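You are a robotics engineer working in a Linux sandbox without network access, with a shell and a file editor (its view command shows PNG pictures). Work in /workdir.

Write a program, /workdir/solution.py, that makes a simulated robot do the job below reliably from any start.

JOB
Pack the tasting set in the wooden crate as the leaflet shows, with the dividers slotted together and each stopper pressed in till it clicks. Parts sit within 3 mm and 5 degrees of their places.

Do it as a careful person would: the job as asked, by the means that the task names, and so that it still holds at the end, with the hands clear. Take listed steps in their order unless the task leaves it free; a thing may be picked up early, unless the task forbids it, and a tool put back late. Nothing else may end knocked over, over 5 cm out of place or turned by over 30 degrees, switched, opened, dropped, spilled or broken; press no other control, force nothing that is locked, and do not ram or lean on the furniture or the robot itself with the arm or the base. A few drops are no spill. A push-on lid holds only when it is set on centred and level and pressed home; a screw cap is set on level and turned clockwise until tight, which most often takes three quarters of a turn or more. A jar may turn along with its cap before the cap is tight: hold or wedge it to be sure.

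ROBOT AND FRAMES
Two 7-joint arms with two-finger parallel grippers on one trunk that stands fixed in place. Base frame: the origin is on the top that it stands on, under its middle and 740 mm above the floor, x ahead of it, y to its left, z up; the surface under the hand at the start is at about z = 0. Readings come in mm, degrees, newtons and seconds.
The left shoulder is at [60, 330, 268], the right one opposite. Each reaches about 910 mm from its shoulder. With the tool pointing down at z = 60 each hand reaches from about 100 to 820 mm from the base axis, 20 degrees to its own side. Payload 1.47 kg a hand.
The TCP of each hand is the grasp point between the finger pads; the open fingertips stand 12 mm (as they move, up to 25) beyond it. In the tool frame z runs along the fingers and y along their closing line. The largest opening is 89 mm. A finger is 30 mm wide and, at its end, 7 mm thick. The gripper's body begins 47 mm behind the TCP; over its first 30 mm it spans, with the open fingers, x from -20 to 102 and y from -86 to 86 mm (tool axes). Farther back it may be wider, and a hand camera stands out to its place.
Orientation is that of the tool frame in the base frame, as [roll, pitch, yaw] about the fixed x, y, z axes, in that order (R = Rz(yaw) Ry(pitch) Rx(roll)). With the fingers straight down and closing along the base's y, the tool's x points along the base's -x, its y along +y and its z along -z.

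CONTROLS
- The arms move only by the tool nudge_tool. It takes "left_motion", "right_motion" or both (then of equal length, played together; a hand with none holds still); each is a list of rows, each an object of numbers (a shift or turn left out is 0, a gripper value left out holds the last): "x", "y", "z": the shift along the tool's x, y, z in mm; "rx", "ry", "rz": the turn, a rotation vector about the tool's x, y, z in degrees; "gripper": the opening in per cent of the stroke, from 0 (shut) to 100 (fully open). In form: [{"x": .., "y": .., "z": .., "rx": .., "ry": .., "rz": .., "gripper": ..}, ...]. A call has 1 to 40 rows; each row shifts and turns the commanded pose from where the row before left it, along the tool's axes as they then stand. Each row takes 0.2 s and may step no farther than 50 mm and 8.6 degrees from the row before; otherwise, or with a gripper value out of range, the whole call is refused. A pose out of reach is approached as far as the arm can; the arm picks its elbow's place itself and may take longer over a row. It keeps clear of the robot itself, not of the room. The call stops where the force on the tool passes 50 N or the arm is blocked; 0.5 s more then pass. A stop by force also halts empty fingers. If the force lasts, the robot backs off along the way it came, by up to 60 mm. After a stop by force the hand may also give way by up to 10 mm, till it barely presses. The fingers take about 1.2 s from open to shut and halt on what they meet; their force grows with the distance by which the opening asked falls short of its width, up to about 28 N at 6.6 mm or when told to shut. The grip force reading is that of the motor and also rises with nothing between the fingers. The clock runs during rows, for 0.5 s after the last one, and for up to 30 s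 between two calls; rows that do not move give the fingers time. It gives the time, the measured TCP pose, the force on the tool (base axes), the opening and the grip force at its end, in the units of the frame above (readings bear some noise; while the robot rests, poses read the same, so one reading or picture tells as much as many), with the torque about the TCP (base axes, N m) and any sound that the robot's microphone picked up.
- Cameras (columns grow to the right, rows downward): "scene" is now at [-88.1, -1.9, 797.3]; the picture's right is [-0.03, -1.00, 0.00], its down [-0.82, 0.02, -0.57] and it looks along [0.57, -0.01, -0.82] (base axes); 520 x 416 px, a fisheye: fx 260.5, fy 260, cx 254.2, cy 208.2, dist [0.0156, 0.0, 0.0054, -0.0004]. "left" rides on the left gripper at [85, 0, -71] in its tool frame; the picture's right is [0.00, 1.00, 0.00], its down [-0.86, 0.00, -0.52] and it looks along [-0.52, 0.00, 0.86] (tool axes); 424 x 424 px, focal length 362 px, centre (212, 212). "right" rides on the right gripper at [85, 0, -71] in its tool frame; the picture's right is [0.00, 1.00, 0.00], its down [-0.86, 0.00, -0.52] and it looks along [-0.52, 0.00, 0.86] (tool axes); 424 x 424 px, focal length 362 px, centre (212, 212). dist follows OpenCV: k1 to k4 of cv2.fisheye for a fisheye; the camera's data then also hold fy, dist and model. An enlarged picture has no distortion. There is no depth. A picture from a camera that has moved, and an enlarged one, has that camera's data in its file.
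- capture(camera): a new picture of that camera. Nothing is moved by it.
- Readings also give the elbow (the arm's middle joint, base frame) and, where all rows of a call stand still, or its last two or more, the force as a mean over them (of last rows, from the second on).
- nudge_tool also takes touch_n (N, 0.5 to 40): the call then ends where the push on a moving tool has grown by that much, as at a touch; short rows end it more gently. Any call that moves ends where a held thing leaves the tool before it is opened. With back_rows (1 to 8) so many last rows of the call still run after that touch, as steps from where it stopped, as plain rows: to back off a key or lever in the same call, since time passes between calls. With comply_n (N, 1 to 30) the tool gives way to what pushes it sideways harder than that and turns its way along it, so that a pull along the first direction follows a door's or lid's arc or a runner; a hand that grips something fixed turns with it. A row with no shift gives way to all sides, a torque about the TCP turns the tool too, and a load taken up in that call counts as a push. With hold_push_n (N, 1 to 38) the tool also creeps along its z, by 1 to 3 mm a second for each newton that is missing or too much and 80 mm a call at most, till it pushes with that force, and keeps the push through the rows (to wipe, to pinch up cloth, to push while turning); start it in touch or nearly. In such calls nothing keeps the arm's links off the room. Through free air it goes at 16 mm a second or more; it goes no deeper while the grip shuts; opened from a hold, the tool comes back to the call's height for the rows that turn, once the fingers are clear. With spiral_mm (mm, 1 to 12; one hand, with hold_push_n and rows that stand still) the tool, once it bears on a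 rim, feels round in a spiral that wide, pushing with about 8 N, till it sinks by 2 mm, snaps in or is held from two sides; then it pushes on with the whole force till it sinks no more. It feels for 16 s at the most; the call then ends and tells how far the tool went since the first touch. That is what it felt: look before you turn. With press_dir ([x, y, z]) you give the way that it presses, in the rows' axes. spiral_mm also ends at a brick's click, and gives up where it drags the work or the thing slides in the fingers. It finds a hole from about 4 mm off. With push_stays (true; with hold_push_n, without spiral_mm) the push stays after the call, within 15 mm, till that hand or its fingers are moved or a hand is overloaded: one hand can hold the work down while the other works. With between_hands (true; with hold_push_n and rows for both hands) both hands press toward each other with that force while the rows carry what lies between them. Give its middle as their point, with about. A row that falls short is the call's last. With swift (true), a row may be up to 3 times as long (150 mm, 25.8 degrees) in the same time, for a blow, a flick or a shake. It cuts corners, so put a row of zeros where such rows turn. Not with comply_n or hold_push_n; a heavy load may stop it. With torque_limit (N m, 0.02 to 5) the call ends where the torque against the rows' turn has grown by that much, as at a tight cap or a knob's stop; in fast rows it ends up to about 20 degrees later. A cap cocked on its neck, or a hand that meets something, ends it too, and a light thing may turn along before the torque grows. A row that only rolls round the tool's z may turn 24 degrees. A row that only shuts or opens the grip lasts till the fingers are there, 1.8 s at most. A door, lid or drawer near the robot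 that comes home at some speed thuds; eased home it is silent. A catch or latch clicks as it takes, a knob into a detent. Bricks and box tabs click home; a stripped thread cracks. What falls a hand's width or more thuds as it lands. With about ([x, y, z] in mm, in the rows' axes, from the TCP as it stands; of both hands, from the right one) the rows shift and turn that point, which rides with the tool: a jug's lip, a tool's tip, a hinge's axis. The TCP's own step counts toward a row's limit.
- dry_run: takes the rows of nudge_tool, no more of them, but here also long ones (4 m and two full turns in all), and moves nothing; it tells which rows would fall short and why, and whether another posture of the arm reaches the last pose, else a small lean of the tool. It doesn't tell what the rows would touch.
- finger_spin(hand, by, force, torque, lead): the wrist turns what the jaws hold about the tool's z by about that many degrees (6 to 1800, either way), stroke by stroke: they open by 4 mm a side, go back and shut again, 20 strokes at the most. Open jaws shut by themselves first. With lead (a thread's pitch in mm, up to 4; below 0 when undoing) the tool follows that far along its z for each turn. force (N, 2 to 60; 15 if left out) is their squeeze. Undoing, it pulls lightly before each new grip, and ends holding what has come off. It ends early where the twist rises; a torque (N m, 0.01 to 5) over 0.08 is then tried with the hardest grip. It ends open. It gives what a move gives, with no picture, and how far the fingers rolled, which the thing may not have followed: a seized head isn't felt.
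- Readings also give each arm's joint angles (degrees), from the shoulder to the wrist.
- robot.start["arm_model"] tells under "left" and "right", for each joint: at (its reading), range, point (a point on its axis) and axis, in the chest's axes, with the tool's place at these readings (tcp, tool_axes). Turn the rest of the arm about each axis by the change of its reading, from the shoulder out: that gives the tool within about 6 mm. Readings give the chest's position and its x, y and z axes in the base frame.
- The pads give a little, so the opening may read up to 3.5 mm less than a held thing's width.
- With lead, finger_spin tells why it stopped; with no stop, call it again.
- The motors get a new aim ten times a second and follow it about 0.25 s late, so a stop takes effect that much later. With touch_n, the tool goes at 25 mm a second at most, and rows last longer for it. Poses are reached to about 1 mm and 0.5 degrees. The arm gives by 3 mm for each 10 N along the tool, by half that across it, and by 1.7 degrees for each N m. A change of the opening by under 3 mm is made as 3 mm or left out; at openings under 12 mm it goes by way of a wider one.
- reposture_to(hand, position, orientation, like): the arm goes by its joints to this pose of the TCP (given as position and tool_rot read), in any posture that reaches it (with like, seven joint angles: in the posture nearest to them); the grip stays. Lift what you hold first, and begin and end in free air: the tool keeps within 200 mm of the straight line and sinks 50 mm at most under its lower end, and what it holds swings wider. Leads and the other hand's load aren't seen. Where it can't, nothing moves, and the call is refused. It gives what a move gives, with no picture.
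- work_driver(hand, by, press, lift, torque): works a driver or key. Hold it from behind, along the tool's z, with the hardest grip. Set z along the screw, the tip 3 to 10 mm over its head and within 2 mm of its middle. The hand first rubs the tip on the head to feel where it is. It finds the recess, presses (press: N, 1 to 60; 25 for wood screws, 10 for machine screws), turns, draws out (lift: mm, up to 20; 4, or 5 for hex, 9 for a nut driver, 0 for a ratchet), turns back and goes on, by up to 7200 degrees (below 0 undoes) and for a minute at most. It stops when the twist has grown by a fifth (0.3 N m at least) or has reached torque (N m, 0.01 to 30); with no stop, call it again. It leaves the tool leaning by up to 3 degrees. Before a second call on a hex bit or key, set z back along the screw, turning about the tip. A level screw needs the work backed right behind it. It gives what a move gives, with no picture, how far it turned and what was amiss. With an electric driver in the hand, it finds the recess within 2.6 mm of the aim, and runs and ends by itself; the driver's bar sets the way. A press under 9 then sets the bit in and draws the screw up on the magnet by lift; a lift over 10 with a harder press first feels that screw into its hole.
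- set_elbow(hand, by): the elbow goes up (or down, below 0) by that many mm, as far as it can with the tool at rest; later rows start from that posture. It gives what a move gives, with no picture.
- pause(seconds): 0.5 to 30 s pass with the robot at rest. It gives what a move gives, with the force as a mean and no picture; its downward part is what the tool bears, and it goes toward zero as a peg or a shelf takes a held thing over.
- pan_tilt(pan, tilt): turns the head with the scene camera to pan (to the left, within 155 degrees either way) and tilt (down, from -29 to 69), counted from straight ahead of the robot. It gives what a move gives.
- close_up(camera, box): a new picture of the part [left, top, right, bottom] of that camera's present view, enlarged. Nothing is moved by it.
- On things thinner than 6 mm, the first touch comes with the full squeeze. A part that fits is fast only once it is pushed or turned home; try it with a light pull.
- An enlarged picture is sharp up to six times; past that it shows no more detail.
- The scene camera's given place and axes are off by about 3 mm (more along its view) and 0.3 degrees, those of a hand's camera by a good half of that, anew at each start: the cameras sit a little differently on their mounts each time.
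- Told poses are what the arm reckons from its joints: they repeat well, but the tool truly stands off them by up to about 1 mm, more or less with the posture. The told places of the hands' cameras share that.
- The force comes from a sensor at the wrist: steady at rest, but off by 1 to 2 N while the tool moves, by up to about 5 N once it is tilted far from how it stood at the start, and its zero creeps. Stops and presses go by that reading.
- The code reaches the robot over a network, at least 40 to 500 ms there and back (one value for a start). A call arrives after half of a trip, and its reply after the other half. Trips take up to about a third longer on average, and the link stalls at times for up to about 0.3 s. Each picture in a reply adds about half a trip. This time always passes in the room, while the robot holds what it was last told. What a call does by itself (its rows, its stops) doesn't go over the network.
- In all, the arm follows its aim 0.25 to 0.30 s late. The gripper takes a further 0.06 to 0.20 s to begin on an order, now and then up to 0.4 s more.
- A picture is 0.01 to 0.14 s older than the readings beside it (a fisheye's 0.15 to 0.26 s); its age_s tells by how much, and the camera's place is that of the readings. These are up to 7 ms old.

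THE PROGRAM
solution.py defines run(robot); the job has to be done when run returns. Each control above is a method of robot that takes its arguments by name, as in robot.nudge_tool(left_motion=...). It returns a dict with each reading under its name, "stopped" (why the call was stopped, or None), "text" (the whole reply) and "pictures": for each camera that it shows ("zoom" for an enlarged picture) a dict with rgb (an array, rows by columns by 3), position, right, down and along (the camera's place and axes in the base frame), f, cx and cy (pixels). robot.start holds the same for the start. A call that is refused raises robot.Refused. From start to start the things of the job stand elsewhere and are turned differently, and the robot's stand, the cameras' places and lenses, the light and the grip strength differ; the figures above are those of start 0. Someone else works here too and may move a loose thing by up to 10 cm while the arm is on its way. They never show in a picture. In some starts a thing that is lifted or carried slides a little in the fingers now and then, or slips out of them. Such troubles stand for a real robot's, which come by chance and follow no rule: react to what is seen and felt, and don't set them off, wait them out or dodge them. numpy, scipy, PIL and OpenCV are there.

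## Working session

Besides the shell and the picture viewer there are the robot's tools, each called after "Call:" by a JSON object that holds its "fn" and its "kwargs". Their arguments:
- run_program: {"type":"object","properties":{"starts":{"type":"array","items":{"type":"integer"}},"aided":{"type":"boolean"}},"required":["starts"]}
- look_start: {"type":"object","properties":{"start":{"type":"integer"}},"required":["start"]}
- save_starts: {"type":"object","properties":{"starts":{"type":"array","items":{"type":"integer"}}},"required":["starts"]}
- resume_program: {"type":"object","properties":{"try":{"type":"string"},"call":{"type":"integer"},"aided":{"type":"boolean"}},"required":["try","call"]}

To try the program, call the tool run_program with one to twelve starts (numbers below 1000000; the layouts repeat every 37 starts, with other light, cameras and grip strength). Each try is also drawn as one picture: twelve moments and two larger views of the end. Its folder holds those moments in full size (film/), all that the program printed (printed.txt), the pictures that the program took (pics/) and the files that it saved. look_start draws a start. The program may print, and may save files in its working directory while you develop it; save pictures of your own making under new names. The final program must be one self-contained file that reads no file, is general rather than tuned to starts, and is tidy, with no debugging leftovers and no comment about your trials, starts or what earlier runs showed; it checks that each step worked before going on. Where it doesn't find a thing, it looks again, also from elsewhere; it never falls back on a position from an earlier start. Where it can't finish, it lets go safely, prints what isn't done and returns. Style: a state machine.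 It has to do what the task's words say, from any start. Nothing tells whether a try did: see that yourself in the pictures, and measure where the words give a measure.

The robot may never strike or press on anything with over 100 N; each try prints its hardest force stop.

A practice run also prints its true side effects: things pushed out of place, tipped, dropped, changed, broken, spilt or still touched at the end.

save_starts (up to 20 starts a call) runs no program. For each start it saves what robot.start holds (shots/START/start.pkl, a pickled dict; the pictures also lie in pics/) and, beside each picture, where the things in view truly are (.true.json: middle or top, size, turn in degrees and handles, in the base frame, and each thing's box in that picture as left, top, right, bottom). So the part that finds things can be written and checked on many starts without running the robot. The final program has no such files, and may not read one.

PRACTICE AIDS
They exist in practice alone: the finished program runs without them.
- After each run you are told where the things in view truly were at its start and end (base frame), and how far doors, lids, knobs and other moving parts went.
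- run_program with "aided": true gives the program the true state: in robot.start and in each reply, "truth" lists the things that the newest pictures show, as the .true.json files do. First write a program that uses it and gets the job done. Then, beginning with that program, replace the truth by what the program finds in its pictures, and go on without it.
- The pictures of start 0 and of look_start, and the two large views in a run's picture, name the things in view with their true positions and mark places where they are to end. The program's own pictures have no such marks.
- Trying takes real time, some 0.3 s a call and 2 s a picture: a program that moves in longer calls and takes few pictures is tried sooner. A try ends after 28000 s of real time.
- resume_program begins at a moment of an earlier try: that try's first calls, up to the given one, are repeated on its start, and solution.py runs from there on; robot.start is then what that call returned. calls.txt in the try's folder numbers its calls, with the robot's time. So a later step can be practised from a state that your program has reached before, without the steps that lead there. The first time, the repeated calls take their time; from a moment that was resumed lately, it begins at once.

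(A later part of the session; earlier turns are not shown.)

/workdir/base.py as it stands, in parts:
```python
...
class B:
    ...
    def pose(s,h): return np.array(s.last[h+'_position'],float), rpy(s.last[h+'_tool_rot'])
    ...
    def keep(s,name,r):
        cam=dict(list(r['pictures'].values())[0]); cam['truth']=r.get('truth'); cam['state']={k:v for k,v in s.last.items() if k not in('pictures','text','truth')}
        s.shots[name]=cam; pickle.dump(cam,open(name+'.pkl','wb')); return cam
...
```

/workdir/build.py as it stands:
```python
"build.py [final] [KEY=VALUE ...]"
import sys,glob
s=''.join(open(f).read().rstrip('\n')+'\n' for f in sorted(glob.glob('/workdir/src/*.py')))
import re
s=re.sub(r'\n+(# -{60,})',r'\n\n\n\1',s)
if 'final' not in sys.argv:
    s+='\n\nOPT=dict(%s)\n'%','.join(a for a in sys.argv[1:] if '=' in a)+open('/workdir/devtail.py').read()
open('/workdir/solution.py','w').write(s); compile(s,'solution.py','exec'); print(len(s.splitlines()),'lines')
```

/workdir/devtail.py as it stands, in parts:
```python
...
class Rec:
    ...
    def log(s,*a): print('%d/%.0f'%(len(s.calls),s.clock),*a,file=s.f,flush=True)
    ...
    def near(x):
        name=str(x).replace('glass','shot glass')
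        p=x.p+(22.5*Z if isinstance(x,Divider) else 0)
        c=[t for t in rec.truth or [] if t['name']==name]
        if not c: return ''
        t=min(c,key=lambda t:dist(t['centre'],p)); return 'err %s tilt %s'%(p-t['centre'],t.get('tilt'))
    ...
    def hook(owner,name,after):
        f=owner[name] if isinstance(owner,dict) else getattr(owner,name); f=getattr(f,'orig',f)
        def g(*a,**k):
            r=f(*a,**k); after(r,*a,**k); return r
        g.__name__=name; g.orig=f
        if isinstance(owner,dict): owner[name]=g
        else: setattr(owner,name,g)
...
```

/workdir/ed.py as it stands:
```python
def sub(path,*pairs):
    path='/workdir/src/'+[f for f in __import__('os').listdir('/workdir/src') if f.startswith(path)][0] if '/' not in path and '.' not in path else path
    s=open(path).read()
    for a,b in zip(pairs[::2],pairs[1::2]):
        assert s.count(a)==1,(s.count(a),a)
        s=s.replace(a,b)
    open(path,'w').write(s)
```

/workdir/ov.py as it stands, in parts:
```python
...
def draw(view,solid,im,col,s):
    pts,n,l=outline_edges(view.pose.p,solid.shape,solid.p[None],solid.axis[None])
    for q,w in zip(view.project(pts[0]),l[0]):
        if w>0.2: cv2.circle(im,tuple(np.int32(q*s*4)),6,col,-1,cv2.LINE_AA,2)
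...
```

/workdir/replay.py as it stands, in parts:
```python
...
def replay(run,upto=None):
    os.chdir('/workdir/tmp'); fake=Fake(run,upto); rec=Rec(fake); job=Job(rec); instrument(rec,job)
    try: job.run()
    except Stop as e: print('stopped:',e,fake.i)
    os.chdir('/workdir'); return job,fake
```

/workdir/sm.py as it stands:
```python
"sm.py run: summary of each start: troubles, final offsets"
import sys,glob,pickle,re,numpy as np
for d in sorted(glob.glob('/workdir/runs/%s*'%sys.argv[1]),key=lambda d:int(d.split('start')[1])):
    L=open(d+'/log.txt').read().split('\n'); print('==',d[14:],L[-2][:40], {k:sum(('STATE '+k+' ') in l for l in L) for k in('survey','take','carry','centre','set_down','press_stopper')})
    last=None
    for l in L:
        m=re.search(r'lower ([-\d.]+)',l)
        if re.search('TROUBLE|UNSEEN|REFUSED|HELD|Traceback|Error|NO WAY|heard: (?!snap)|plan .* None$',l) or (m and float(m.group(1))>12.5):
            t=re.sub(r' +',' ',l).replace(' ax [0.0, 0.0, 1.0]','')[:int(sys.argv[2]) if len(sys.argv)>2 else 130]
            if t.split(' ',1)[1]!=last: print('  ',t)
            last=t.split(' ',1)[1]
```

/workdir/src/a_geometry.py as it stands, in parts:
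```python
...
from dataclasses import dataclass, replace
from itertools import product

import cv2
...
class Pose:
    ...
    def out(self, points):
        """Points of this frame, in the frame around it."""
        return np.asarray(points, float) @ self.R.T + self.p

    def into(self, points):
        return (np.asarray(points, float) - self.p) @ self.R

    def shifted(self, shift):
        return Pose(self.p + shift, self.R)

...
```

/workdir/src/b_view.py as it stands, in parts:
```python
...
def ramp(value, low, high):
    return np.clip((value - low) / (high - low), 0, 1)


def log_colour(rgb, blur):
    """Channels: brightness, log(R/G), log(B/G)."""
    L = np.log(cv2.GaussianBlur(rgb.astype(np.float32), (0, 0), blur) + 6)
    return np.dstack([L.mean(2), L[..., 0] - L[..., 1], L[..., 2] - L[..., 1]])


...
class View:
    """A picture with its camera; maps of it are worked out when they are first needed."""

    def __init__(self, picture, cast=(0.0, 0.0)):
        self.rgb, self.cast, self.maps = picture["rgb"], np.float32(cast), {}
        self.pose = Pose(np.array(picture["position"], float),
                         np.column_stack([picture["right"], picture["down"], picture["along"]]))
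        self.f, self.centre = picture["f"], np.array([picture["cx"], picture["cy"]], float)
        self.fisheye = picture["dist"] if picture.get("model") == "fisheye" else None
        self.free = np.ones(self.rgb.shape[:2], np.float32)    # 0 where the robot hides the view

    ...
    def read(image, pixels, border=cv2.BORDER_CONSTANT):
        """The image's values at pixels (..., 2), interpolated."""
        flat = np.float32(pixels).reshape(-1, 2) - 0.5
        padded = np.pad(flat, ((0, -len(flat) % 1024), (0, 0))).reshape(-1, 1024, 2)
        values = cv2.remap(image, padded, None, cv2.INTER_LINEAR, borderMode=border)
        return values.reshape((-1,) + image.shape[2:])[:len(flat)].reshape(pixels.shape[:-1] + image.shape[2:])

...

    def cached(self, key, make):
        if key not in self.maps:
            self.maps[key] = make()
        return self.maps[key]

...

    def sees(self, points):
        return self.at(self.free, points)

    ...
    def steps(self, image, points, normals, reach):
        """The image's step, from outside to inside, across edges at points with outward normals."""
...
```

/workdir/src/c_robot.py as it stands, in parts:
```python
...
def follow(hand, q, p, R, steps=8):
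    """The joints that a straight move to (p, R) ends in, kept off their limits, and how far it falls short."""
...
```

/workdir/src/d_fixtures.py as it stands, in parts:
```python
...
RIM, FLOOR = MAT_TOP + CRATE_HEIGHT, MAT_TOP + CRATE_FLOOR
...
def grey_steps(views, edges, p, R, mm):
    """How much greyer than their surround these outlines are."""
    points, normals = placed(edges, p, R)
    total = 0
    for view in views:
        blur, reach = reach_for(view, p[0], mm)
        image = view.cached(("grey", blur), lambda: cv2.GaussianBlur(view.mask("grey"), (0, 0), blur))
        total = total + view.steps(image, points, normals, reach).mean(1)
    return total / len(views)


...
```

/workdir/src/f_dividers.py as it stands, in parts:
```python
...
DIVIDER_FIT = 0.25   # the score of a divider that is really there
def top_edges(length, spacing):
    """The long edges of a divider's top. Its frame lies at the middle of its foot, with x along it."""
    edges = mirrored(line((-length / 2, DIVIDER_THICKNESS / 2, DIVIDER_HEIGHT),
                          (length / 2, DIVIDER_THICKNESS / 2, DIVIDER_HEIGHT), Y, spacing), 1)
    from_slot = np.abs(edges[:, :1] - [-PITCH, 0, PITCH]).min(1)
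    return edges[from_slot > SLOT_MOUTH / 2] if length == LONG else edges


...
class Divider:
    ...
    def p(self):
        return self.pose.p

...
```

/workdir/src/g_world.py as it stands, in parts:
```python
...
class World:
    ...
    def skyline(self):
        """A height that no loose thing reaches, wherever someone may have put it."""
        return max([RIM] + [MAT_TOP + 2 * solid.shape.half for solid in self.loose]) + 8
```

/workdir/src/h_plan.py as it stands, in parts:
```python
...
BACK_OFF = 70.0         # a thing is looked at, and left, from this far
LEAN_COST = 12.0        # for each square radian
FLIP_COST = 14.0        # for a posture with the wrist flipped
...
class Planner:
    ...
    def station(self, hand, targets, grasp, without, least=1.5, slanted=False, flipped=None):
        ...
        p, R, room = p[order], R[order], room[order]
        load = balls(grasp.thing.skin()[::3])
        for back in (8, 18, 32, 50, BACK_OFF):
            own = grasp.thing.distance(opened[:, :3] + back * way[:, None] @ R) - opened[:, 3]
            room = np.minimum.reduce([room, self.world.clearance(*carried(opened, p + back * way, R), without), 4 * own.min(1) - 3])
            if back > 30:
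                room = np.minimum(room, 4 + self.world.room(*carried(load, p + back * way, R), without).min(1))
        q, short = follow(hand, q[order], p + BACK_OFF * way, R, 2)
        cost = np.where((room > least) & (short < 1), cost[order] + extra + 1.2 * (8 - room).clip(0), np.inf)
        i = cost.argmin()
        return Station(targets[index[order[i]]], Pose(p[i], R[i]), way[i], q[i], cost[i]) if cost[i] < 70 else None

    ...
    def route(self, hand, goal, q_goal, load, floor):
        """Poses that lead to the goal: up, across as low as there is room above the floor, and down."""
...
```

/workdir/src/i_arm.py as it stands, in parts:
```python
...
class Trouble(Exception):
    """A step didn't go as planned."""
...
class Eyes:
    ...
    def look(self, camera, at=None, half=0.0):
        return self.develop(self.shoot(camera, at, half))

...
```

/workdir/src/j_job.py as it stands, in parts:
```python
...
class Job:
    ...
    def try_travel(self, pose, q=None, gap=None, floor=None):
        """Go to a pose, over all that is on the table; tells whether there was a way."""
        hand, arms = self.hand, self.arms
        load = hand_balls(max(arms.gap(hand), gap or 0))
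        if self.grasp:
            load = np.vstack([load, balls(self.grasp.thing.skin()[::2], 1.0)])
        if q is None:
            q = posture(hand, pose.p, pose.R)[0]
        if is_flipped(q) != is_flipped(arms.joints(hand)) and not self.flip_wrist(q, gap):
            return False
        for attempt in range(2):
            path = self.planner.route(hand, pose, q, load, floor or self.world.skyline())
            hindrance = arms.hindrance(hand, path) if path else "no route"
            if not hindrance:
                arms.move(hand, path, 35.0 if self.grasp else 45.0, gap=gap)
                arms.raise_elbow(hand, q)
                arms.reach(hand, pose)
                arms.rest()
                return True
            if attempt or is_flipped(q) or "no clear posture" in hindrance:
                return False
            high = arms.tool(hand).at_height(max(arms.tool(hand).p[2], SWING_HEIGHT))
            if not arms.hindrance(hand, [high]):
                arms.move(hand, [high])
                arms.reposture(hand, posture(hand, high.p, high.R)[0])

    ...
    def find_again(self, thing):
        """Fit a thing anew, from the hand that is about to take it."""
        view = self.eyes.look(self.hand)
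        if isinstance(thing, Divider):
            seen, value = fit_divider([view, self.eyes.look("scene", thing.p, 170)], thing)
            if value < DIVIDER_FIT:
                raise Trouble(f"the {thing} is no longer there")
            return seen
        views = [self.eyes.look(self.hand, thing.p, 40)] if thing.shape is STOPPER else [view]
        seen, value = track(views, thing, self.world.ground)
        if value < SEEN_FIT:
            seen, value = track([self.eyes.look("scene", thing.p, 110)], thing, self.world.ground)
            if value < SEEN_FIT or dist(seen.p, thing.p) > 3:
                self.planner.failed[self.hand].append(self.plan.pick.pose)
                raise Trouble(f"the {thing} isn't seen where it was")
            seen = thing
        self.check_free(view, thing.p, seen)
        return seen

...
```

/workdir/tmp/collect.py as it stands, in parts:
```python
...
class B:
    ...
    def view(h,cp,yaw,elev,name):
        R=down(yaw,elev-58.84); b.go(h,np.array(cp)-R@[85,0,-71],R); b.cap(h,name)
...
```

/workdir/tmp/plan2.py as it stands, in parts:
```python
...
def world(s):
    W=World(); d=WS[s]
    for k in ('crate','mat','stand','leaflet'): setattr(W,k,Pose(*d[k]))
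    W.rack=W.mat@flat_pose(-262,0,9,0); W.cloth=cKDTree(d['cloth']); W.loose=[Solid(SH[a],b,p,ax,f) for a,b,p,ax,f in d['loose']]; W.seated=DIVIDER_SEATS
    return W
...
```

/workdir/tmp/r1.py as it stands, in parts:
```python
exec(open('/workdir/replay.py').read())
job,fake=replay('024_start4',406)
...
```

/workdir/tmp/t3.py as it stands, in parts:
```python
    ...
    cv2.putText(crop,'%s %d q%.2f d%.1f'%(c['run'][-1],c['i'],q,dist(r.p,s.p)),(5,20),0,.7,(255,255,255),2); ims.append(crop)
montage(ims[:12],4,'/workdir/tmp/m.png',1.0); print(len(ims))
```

```bash
cd /workdir && for s in 4 8 10 11 12 13 15; do echo "-- $s: $(ls runs/025_start$s/pics | wc -l) pics; $(tail -1 runs/025_start$s/log.txt | cut -c1-100); $(cat runs/025_start$s/printed.txt | cut -c1-200)"; ls -la --time-style=full-iso runs/025_start$s/log.txt; done; python3 sm.py 025 150 | head -90
```

```text
-- 4: 58 pics; 142/343 STATE tamp_divider cpu 98; 
-rw-r--r-- 1 agent agent 2953 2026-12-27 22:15:52.508827984 +0000 runs/025_start4/log.txt
-- 8: 58 pics; 141/370 STATE tamp_divider cpu 98; 
-rw-r--r-- 1 agent agent 2855 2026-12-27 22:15:52.732827995 +0000 runs/025_start8/log.txt
-- 10: 34 pics;       stopper [177.5  25.5  24. ] ax [0.0, 0.0, 1.0] q0.58 ; 
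-rw-r--r-- 1 agent agent 1659 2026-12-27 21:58:34.244778348 +0000 runs/025_start10/log.txt
-- 11: 52 pics; 123/251   drift left [-32.  -4.  29.  -1.  18.   4. -16.] [ 14. -31.  -1. 151.   3.  60. -78.]; 
-rw-r--r-- 1 agent agent 2265 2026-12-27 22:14:00.624822635 +0000 runs/025_start11/log.txt
-- 12: 32 pics;       stopper [240.8  30.8  21. ] ax [0.0, 0.0, 1.0] q0.47 ; 
-rw-r--r-- 1 agent agent 1851 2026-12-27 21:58:34.960778383 +0000 runs/025_start12/log.txt
-- 13: 58 pics; 144/308 STATE tamp_divider cpu 94; 
-rw-r--r-- 1 agent agent 3109 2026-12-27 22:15:04.832825705 +0000 runs/025_start13/log.txt
-- 15: 34 pics;       stopper [162.8 -45.4  12. ] ax [0.0, 0.0, 1.0] q0.61 ; 
-rw-r--r-- 1 agent agent 1854 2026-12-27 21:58:29.956778143 +0000 runs/025_start15/log.txt
== 025_start4 142/343 STATE tamp_divider cpu 98 {'survey': 1, 'take': 1, 'carry': 1, 'centre': 0, 'set_down': 0, 'press_stopper': 0}
== 025_start5 1069/1874   REPOSTURE right {'survey': 2, 'take': 26, 'carry': 24, 'centre': 0, 'set_down': 4, 'press_stopper': 3}
   407/829 HELD green bottle [ 568.2 -252.7 92.4] ax [1.0, -0.04, 0.04] changed 0.6 err [-2.8 0.3 -0.6] tilt 90 gap 42.8
   413/841 HELD green bottle [ 530.1 -415.3 118. ] ax [-0.0, 0.0, 1.0] changed 0.6 err [ 0.1 -0.3 -3. ] tilt 2 gap 42.8
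   589/1104 UNSEEN orange bottle 1 views q0.00
   691/1259 TROUBLE take the fingers didn't get hold of the blue glass
   945/1662 NO WAY [ 135. -102.3 99.7]
== 025_start7 702/1476   REPOSTURE left {'survey': 9, 'take': 10, 'carry': 1, 'centre': 0, 'set_down': 0, 'press_stopper': 0}
   157/403 TROUBLE take the long divider is no longer there
== 025_start8 141/370 STATE tamp_divider cpu 98 {'survey': 1, 'take': 1, 'carry': 1, 'centre': 0, 'set_down': 0, 'press_stopper': 0}
== 025_start9 238/548   NO WAY [284.7 338.3 127.2] {'survey': 1, 'take': 3, 'carry': 11, 'centre': 0, 'set_down': 0, 'press_stopper': 0}
   214/515 NO WAY [365.6 136.8 181.2]
   215/515 NO WAY [365.4 136.8 181.2]
   216/515 NO WAY [365.6 136.8 181.2]
   217/515 NO WAY [365.4 136.8 181.2]
   218/515 NO WAY [365.6 136.8 181.2]
   219/515 NO WAY [365.4 136.8 181.2]
   220/515 NO WAY [365.6 136.8 181.2]
   221/515 NO WAY [365.4 136.8 181.2]
   221/515 TROUBLE carry the short divider can't be put there as it is held
   223/529 NO WAY [284.7 338.3 127.2]
   223/529 TROUBLE recover no way leads there
   225/532 NO WAY [284.7 338.3 127.2]
   225/532 TROUBLE recover no way leads there
   227/534 NO WAY [284.7 338.3 127.2]
   227/534 TROUBLE recover no way leads there
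   229/537 NO WAY [284.7 338.3 127.2]
   229/537 TROUBLE recover no way leads there
   231/540 NO WAY [284.7 338.3 127.2]
   231/540 TROUBLE recover no way leads there
   233/542 NO WAY [284.7 338.3 127.2]
   233/542 TROUBLE recover no way leads there
   235/545 NO WAY [284.7 338.3 127.2]
   235/545 TROUBLE recover no way leads there
   237/548 NO WAY [284.7 338.3 127.2]
   237/548 TROUBLE recover no way leads there
   238/548 NO WAY [284.7 338.3 127.2]
== 025_start10       stopper [177.5  25.5  24. ] ax [0. {'survey': 1, 'take': 0, 'carry': 0, 'centre': 0, 'set_down': 0, 'press_stopper': 0}
== 025_start11 123/251   drift left [-32.  -4.  29.  -1 {'survey': 1, 'take': 0, 'carry': 0, 'centre': 0, 'set_down': 0, 'press_stopper': 0}
== 025_start12       stopper [240.8  30.8  21. ] ax [0. {'survey': 1, 'take': 0, 'carry': 0, 'centre': 0, 'set_down': 0, 'press_stopper': 0}
== 025_start13 144/308 STATE tamp_divider cpu 94 {'survey': 1, 'take': 1, 'carry': 1, 'centre': 0, 'set_down': 0, 'press_stopper': 0}
== 025_start14 1191/2366   REPOSTURE right {'survey': 4, 'take': 27, 'carry': 23, 'centre': 0, 'set_down': 3, 'press_stopper': 3}
   193/600 lower 41.1 xy [-0.1 -0.2] F [0.1, -0.1, -0.6]
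   242/687 lower 43.5 xy [-0.1 -0.8] F [-1.8, 0.5, 0.7]
   290/774 lower 42.2 xy [ 0.2 -0.9] F [-0.5, 0.3, -0.5]
   332/845 lower 40.7 xy [-0.5 0.1] F [-0.6, 0.0, -1.0]
   425/1022 TROUBLE take stopped in row 5 (right hand): the held thing left the tool; the commanded pose is now the measured one
== 025_start15       stopper [162.8 -45.4  12. ] ax [0. {'survey': 1, 'take': 0, 'carry': 0, 'centre': 0, 'set_down': 0, 'press_stopper': 0}
== 025_start16 237/552   NO WAY [286.1 339.7 127.2] {'survey': 1, 'take': 3, 'carry': 11, 'centre': 0, 'set_down': 0, 'press_stopper': 0}
   129/255 HELD long divider [337. 79.9 132.7] yaw 89.7 changed 0.7 err [ 1. -3.1 0.2] tilt 0 gap 2.8
   134/378 lower 42.5 xy [-0. -0.4] F [0.0, -3.0, 0.8]
   171/437 HELD long divider [394.3 79.5 133. ] yaw 89.9 changed 0.5 err [ 0.3 -2.5 0.5] tilt 0 gap 2.8
   213/519 NO WAY [365.6 136.4 181.7]
   214/519 NO WAY [365.1 136.4 181.7]
   215/519 NO WAY [365.6 136.4 181.7]
   216/519 NO WAY [365.1 136.4 181.7]
   217/519 NO WAY [365.6 136.4 181.7]
   218/519 NO WAY [365.1 136.4 181.7]
   219/519 NO WAY [365.6 136.4 181.7]
   220/519 NO WAY [365.1 136.4 181.7]
   220/519 TROUBLE carry the short divider can't be put there as it is held
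   222/532 NO WAY [286.1 339.7 127.2]
   222/532 TROUBLE recover no way leads there
   224/534 NO WAY [286.1 339.7 127.2]
   224/534 TROUBLE recover no way leads there
   226/539 NO WAY [286.1 339.7 127.2]
   226/539 TROUBLE recover no way leads there
   228/542 NO WAY [286.1 339.7 127.2]
   228/542 TROUBLE recover no way leads there
   230/544 NO WAY [286.1 339.7 127.2]
   230/544 TROUBLE recover no way leads there
   232/547 NO WAY [286.1 339.7 127.2]
   232/547 TROUBLE recover no way leads there
   234/549 NO WAY [286.1 339.7 127.2]
   234/549 TROUBLE recover no way leads there
   236/552 NO WAY [286.1 339.7 127.2]
   236/552 TROUBLE recover no way leads there
   237/552 NO WAY [286.1 339.7 127.2]
```

```bash
cd /workdir && cat > tmp/r3.py <<'E'
exec(open('/workdir/replay.py').read())
G=globals(); keep=[]
f0=fit_divider
def fd(views,divider,*a):
    r=f0(views,divider,*a)
    if len(a)==0: keep.append((views,divider,r))
    return r
fit_divider=fd
job,fake=replay('025_start7',158)
ims=[]
for views,d,(r,q) in keep:
    for v in views:
        s,qq=f0([v],d); print(d.p,r.p,q,'single',s.p,round(qq,2),np.degrees(s.pose.yaw).round(1))
        im=draw(v,d.pose.out(top_edges(d.length,12)[:,:3]),(0,255,0),k=2); im=draw(v,r.pose.out(top_edges(d.length,12)[:,:3]),(255,0,0),im,k=2)
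        ims.append(cv2.resize(im,(848,848)))
print(job.eyes.mounts['left'].p,job.eyes.mounts['right'].p)
cv2.imwrite('/workdir/tmp/m.png',np.hstack(ims[2:4])[...,::-1])
E
python3 tmp/r3.py
```

```text
Trouble in state take: the long divider is no longer there
stopped: end 158
[405.  397.9   9. ] [407.9 396.8   9. ] 0.275265097618103 single [404.7 401.1   9. ] 0.38 -90.1
[405.  397.9   9. ] [407.9 396.8   9. ] 0.275265097618103 single [407.8 396.5   9. ] 0.53 -89.9
[445.1 398.1   9. ] [448.3 396.6   9. ] 0.22739295661449432 single [445.3 400.5   9. ] 0.37 -90.1
[445.1 398.1   9. ] [448.3 396.6   9. ] 0.22739295661449432 single [448.2 396.4   9. ] 0.44 -89.9
[ 84.9  -0.4 -69.7] [ 85.9  -0.6 -71.7]
```

View /workdir/tmp/m.png

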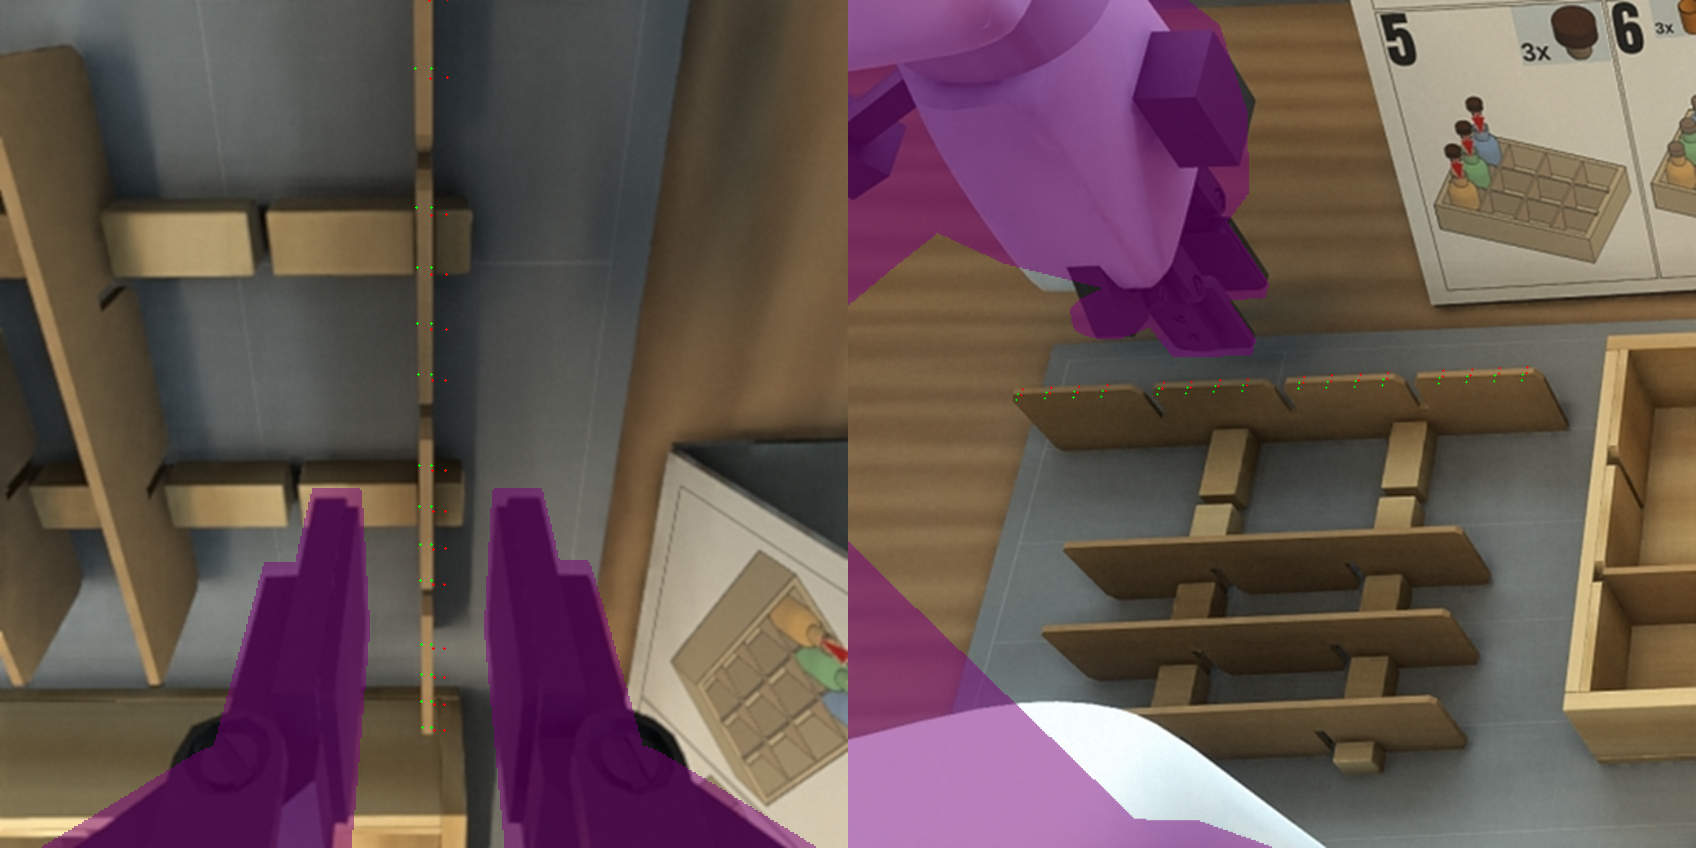

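```bash
cd /workdir && cat > tmp/e7.py <<'E'
from ed import sub
import re
sub('a','from itertools import product\n','from functools import lru_cache\nfrom itertools import product\n')
sub('b','''"""A picture with its camera; maps of it are worked out when they are first needed."""''','''"""A picture with its camera; maps of it are worked out when they are needed, and kept for a while."""''',
'''        self.rgb, self.cast, self.maps = picture["rgb"], np.float32(cast), {}
''','''        self.rgb, self.cast = picture["rgb"], np.float32(cast)
''')
s=open('/workdir/src/b_view.py').read()
a=s.index('    def cached(self'); b=s.index('    def sees(self')
s=s[:a]+'''    @lru_cache(32)
    def colour(self, blur):
        return log_colour(self.rgb, blur) - np.float32([0, *self.cast])

    @lru_cache(12)
    def greyness(self, blur):
        _, red, blue = cv2.split(self.colour(0.8))
        return cv2.GaussianBlur(ramp(blue - red, -0.45, -0.28), (0, 0), blur)

    @lru_cache(64)
    def mask(self, name):
        """How much each pixel (0 to 1) looks like that material."""
        light, red, blue = cv2.split(self.colour(0.8))
        if name == "blue":
            return ramp(blue - 0.6 * red, 0.17, 0.37) * ramp(blue, 0.1, 0.2) * ramp(light, 3.0, 3.3)
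        if name == "green":
            return ramp(np.minimum(-red - 0.6 * blue - 0.1, -2 * red + 0.05), 0.08, 0.3) * ramp(-blue, -0.05, 0.1)
        if name == "orange":
            return ramp(np.maximum(red + blue, red - 0.48), -0.08, 0.0) * ramp(red, 0.1, 0.2) * ramp(-blue, 0.05, 0.15)
        if name == "brown":
            around = cv2.resize(cv2.medianBlur(np.uint8(40 * light[::4, ::4]), 25), light.shape[::-1]) / np.float32(40)
            return (ramp(red + blue + 0.3 * np.clip(around - light - 0.2, 0, 0.7), -0.06, 0.01)
                    * ramp(red, 0.06, 0.13) * ramp(-red, -0.6, -0.5) * ramp(-blue, -0.05, 0.03))
        if name == "cork":
            speckle = cv2.GaussianBlur(np.abs(log_colour(self.rgb, 0.5) - log_colour(self.rgb, 1.6))[..., 0], (0, 0), 1.5)
            return ramp(speckle - np.median(speckle), 0.005, 0.06)
        return ramp(-blue, 0.6, 0.75) * ramp(-red, -0.36, -0.28) * ramp(red, -0.02, 0.06)    # yellow

'''+s[b:]
s=s.replace('@lru_cache(12)','@lru_cache(20)')
open('/workdir/src/b_view.py','w').write(s)
sub('d','''        image = view.cached(("grey", blur), lambda: cv2.GaussianBlur(view.mask("grey"), (0, 0), blur))
        total = total + view.steps(image, points, normals, reach).mean(1)
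''','''        total = total + view.steps(view.greyness(blur), points, normals, reach).mean(1)
''')
sub('h','''        cost = np.where((room > least) & (short < 1), cost[order] + extra''','''        extra = extra + 20 * (follow(hand, q, p + (TRAVEL_HEIGHT - p[:, 2:]).clip(0) * Z, R, 3)[1] > 1)
        cost = np.where((room > least) & (short < 1), cost[order] + extra''',
'''LEAN_COST = 12.0 ''','''TRAVEL_HEIGHT = 190.0   # of the tool, with a load that clears all things
LEAN_COST = 12.0 ''')
sub('j','''            path = self.planner.route(hand, pose, q, load, floor or self.world.skyline())
''','''            path = self.planner.route(hand, pose, q, load, floor or self.world.skyline()) or self.planner.route(hand, pose, q, load, RIM + 8)
''',
'''            seen, value = fit_divider([view, self.eyes.look("scene", thing.p, 170)], thing)
            if value < DIVIDER_FIT:
                raise Trouble(f"the {thing} is no longer there")
            return seen
''','''            (near, value), (far, far_value) = (fit_divider([one], thing) for one in (view, self.eyes.look("scene", thing.p, 170)))
            if max(value, far_value) < DIVIDER_FIT:
                raise Trouble(f"the {thing} isn't seen where it was")
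            along = np.median(near.pose.into([thing.p, near.p, far.p])[:, 0])
            return replace(near, pose=near.pose.shifted(along * near.pose.R[:, 0])) if value > DIVIDER_FIT else thing
''')
E
python3 tmp/e7.py && sed -i 's/^for v in job.views.*//' tmp/r2.py && sed -i "s/'025_start14',140/'025_start14',100/" tmp/r2.py && python3 tmp/r2.py; grep -n "def fit_divider\|'fit_divider'" devtail.py | cut -c1-200
```

```text
base 86.58
stopped: end 100
peak MB 361.736 cpu 21.197553164
56:    hook(G,'fit_divider',lambda r,*a,**k: caller() in ('find_again','sight_grasp') and rec.log('  div',d(r[0]),'q%.2f'%r[1],near(r[0])))
```

```bash
cd /workdir && python3 - <<'E'
s=open('/workdir/devtail.py').read()
s=s.replace("""hook(G,'fit_divider',lambda r,*a,**k: caller() in ('find_again','sight_grasp') and rec.log('  div',d(r[0]),'q%.2f'%r[1],near(r[0])))""",
"""DV=[]; hook(G,'fit_divider',lambda r,*a,**k: DV.append(round(r[1],2)))
    hook(job,'find_again',lambda r,x: isinstance(x,Divider) and rec.log('  div',d(r),'q',DV[-2:],near(r)))""")
open('/workdir/devtail.py','w').write(s)
E
rm -rf runs/025_start{4,8,10,11,12,13,15}; python3 build.py most=8
```

```text
2337 lines
```

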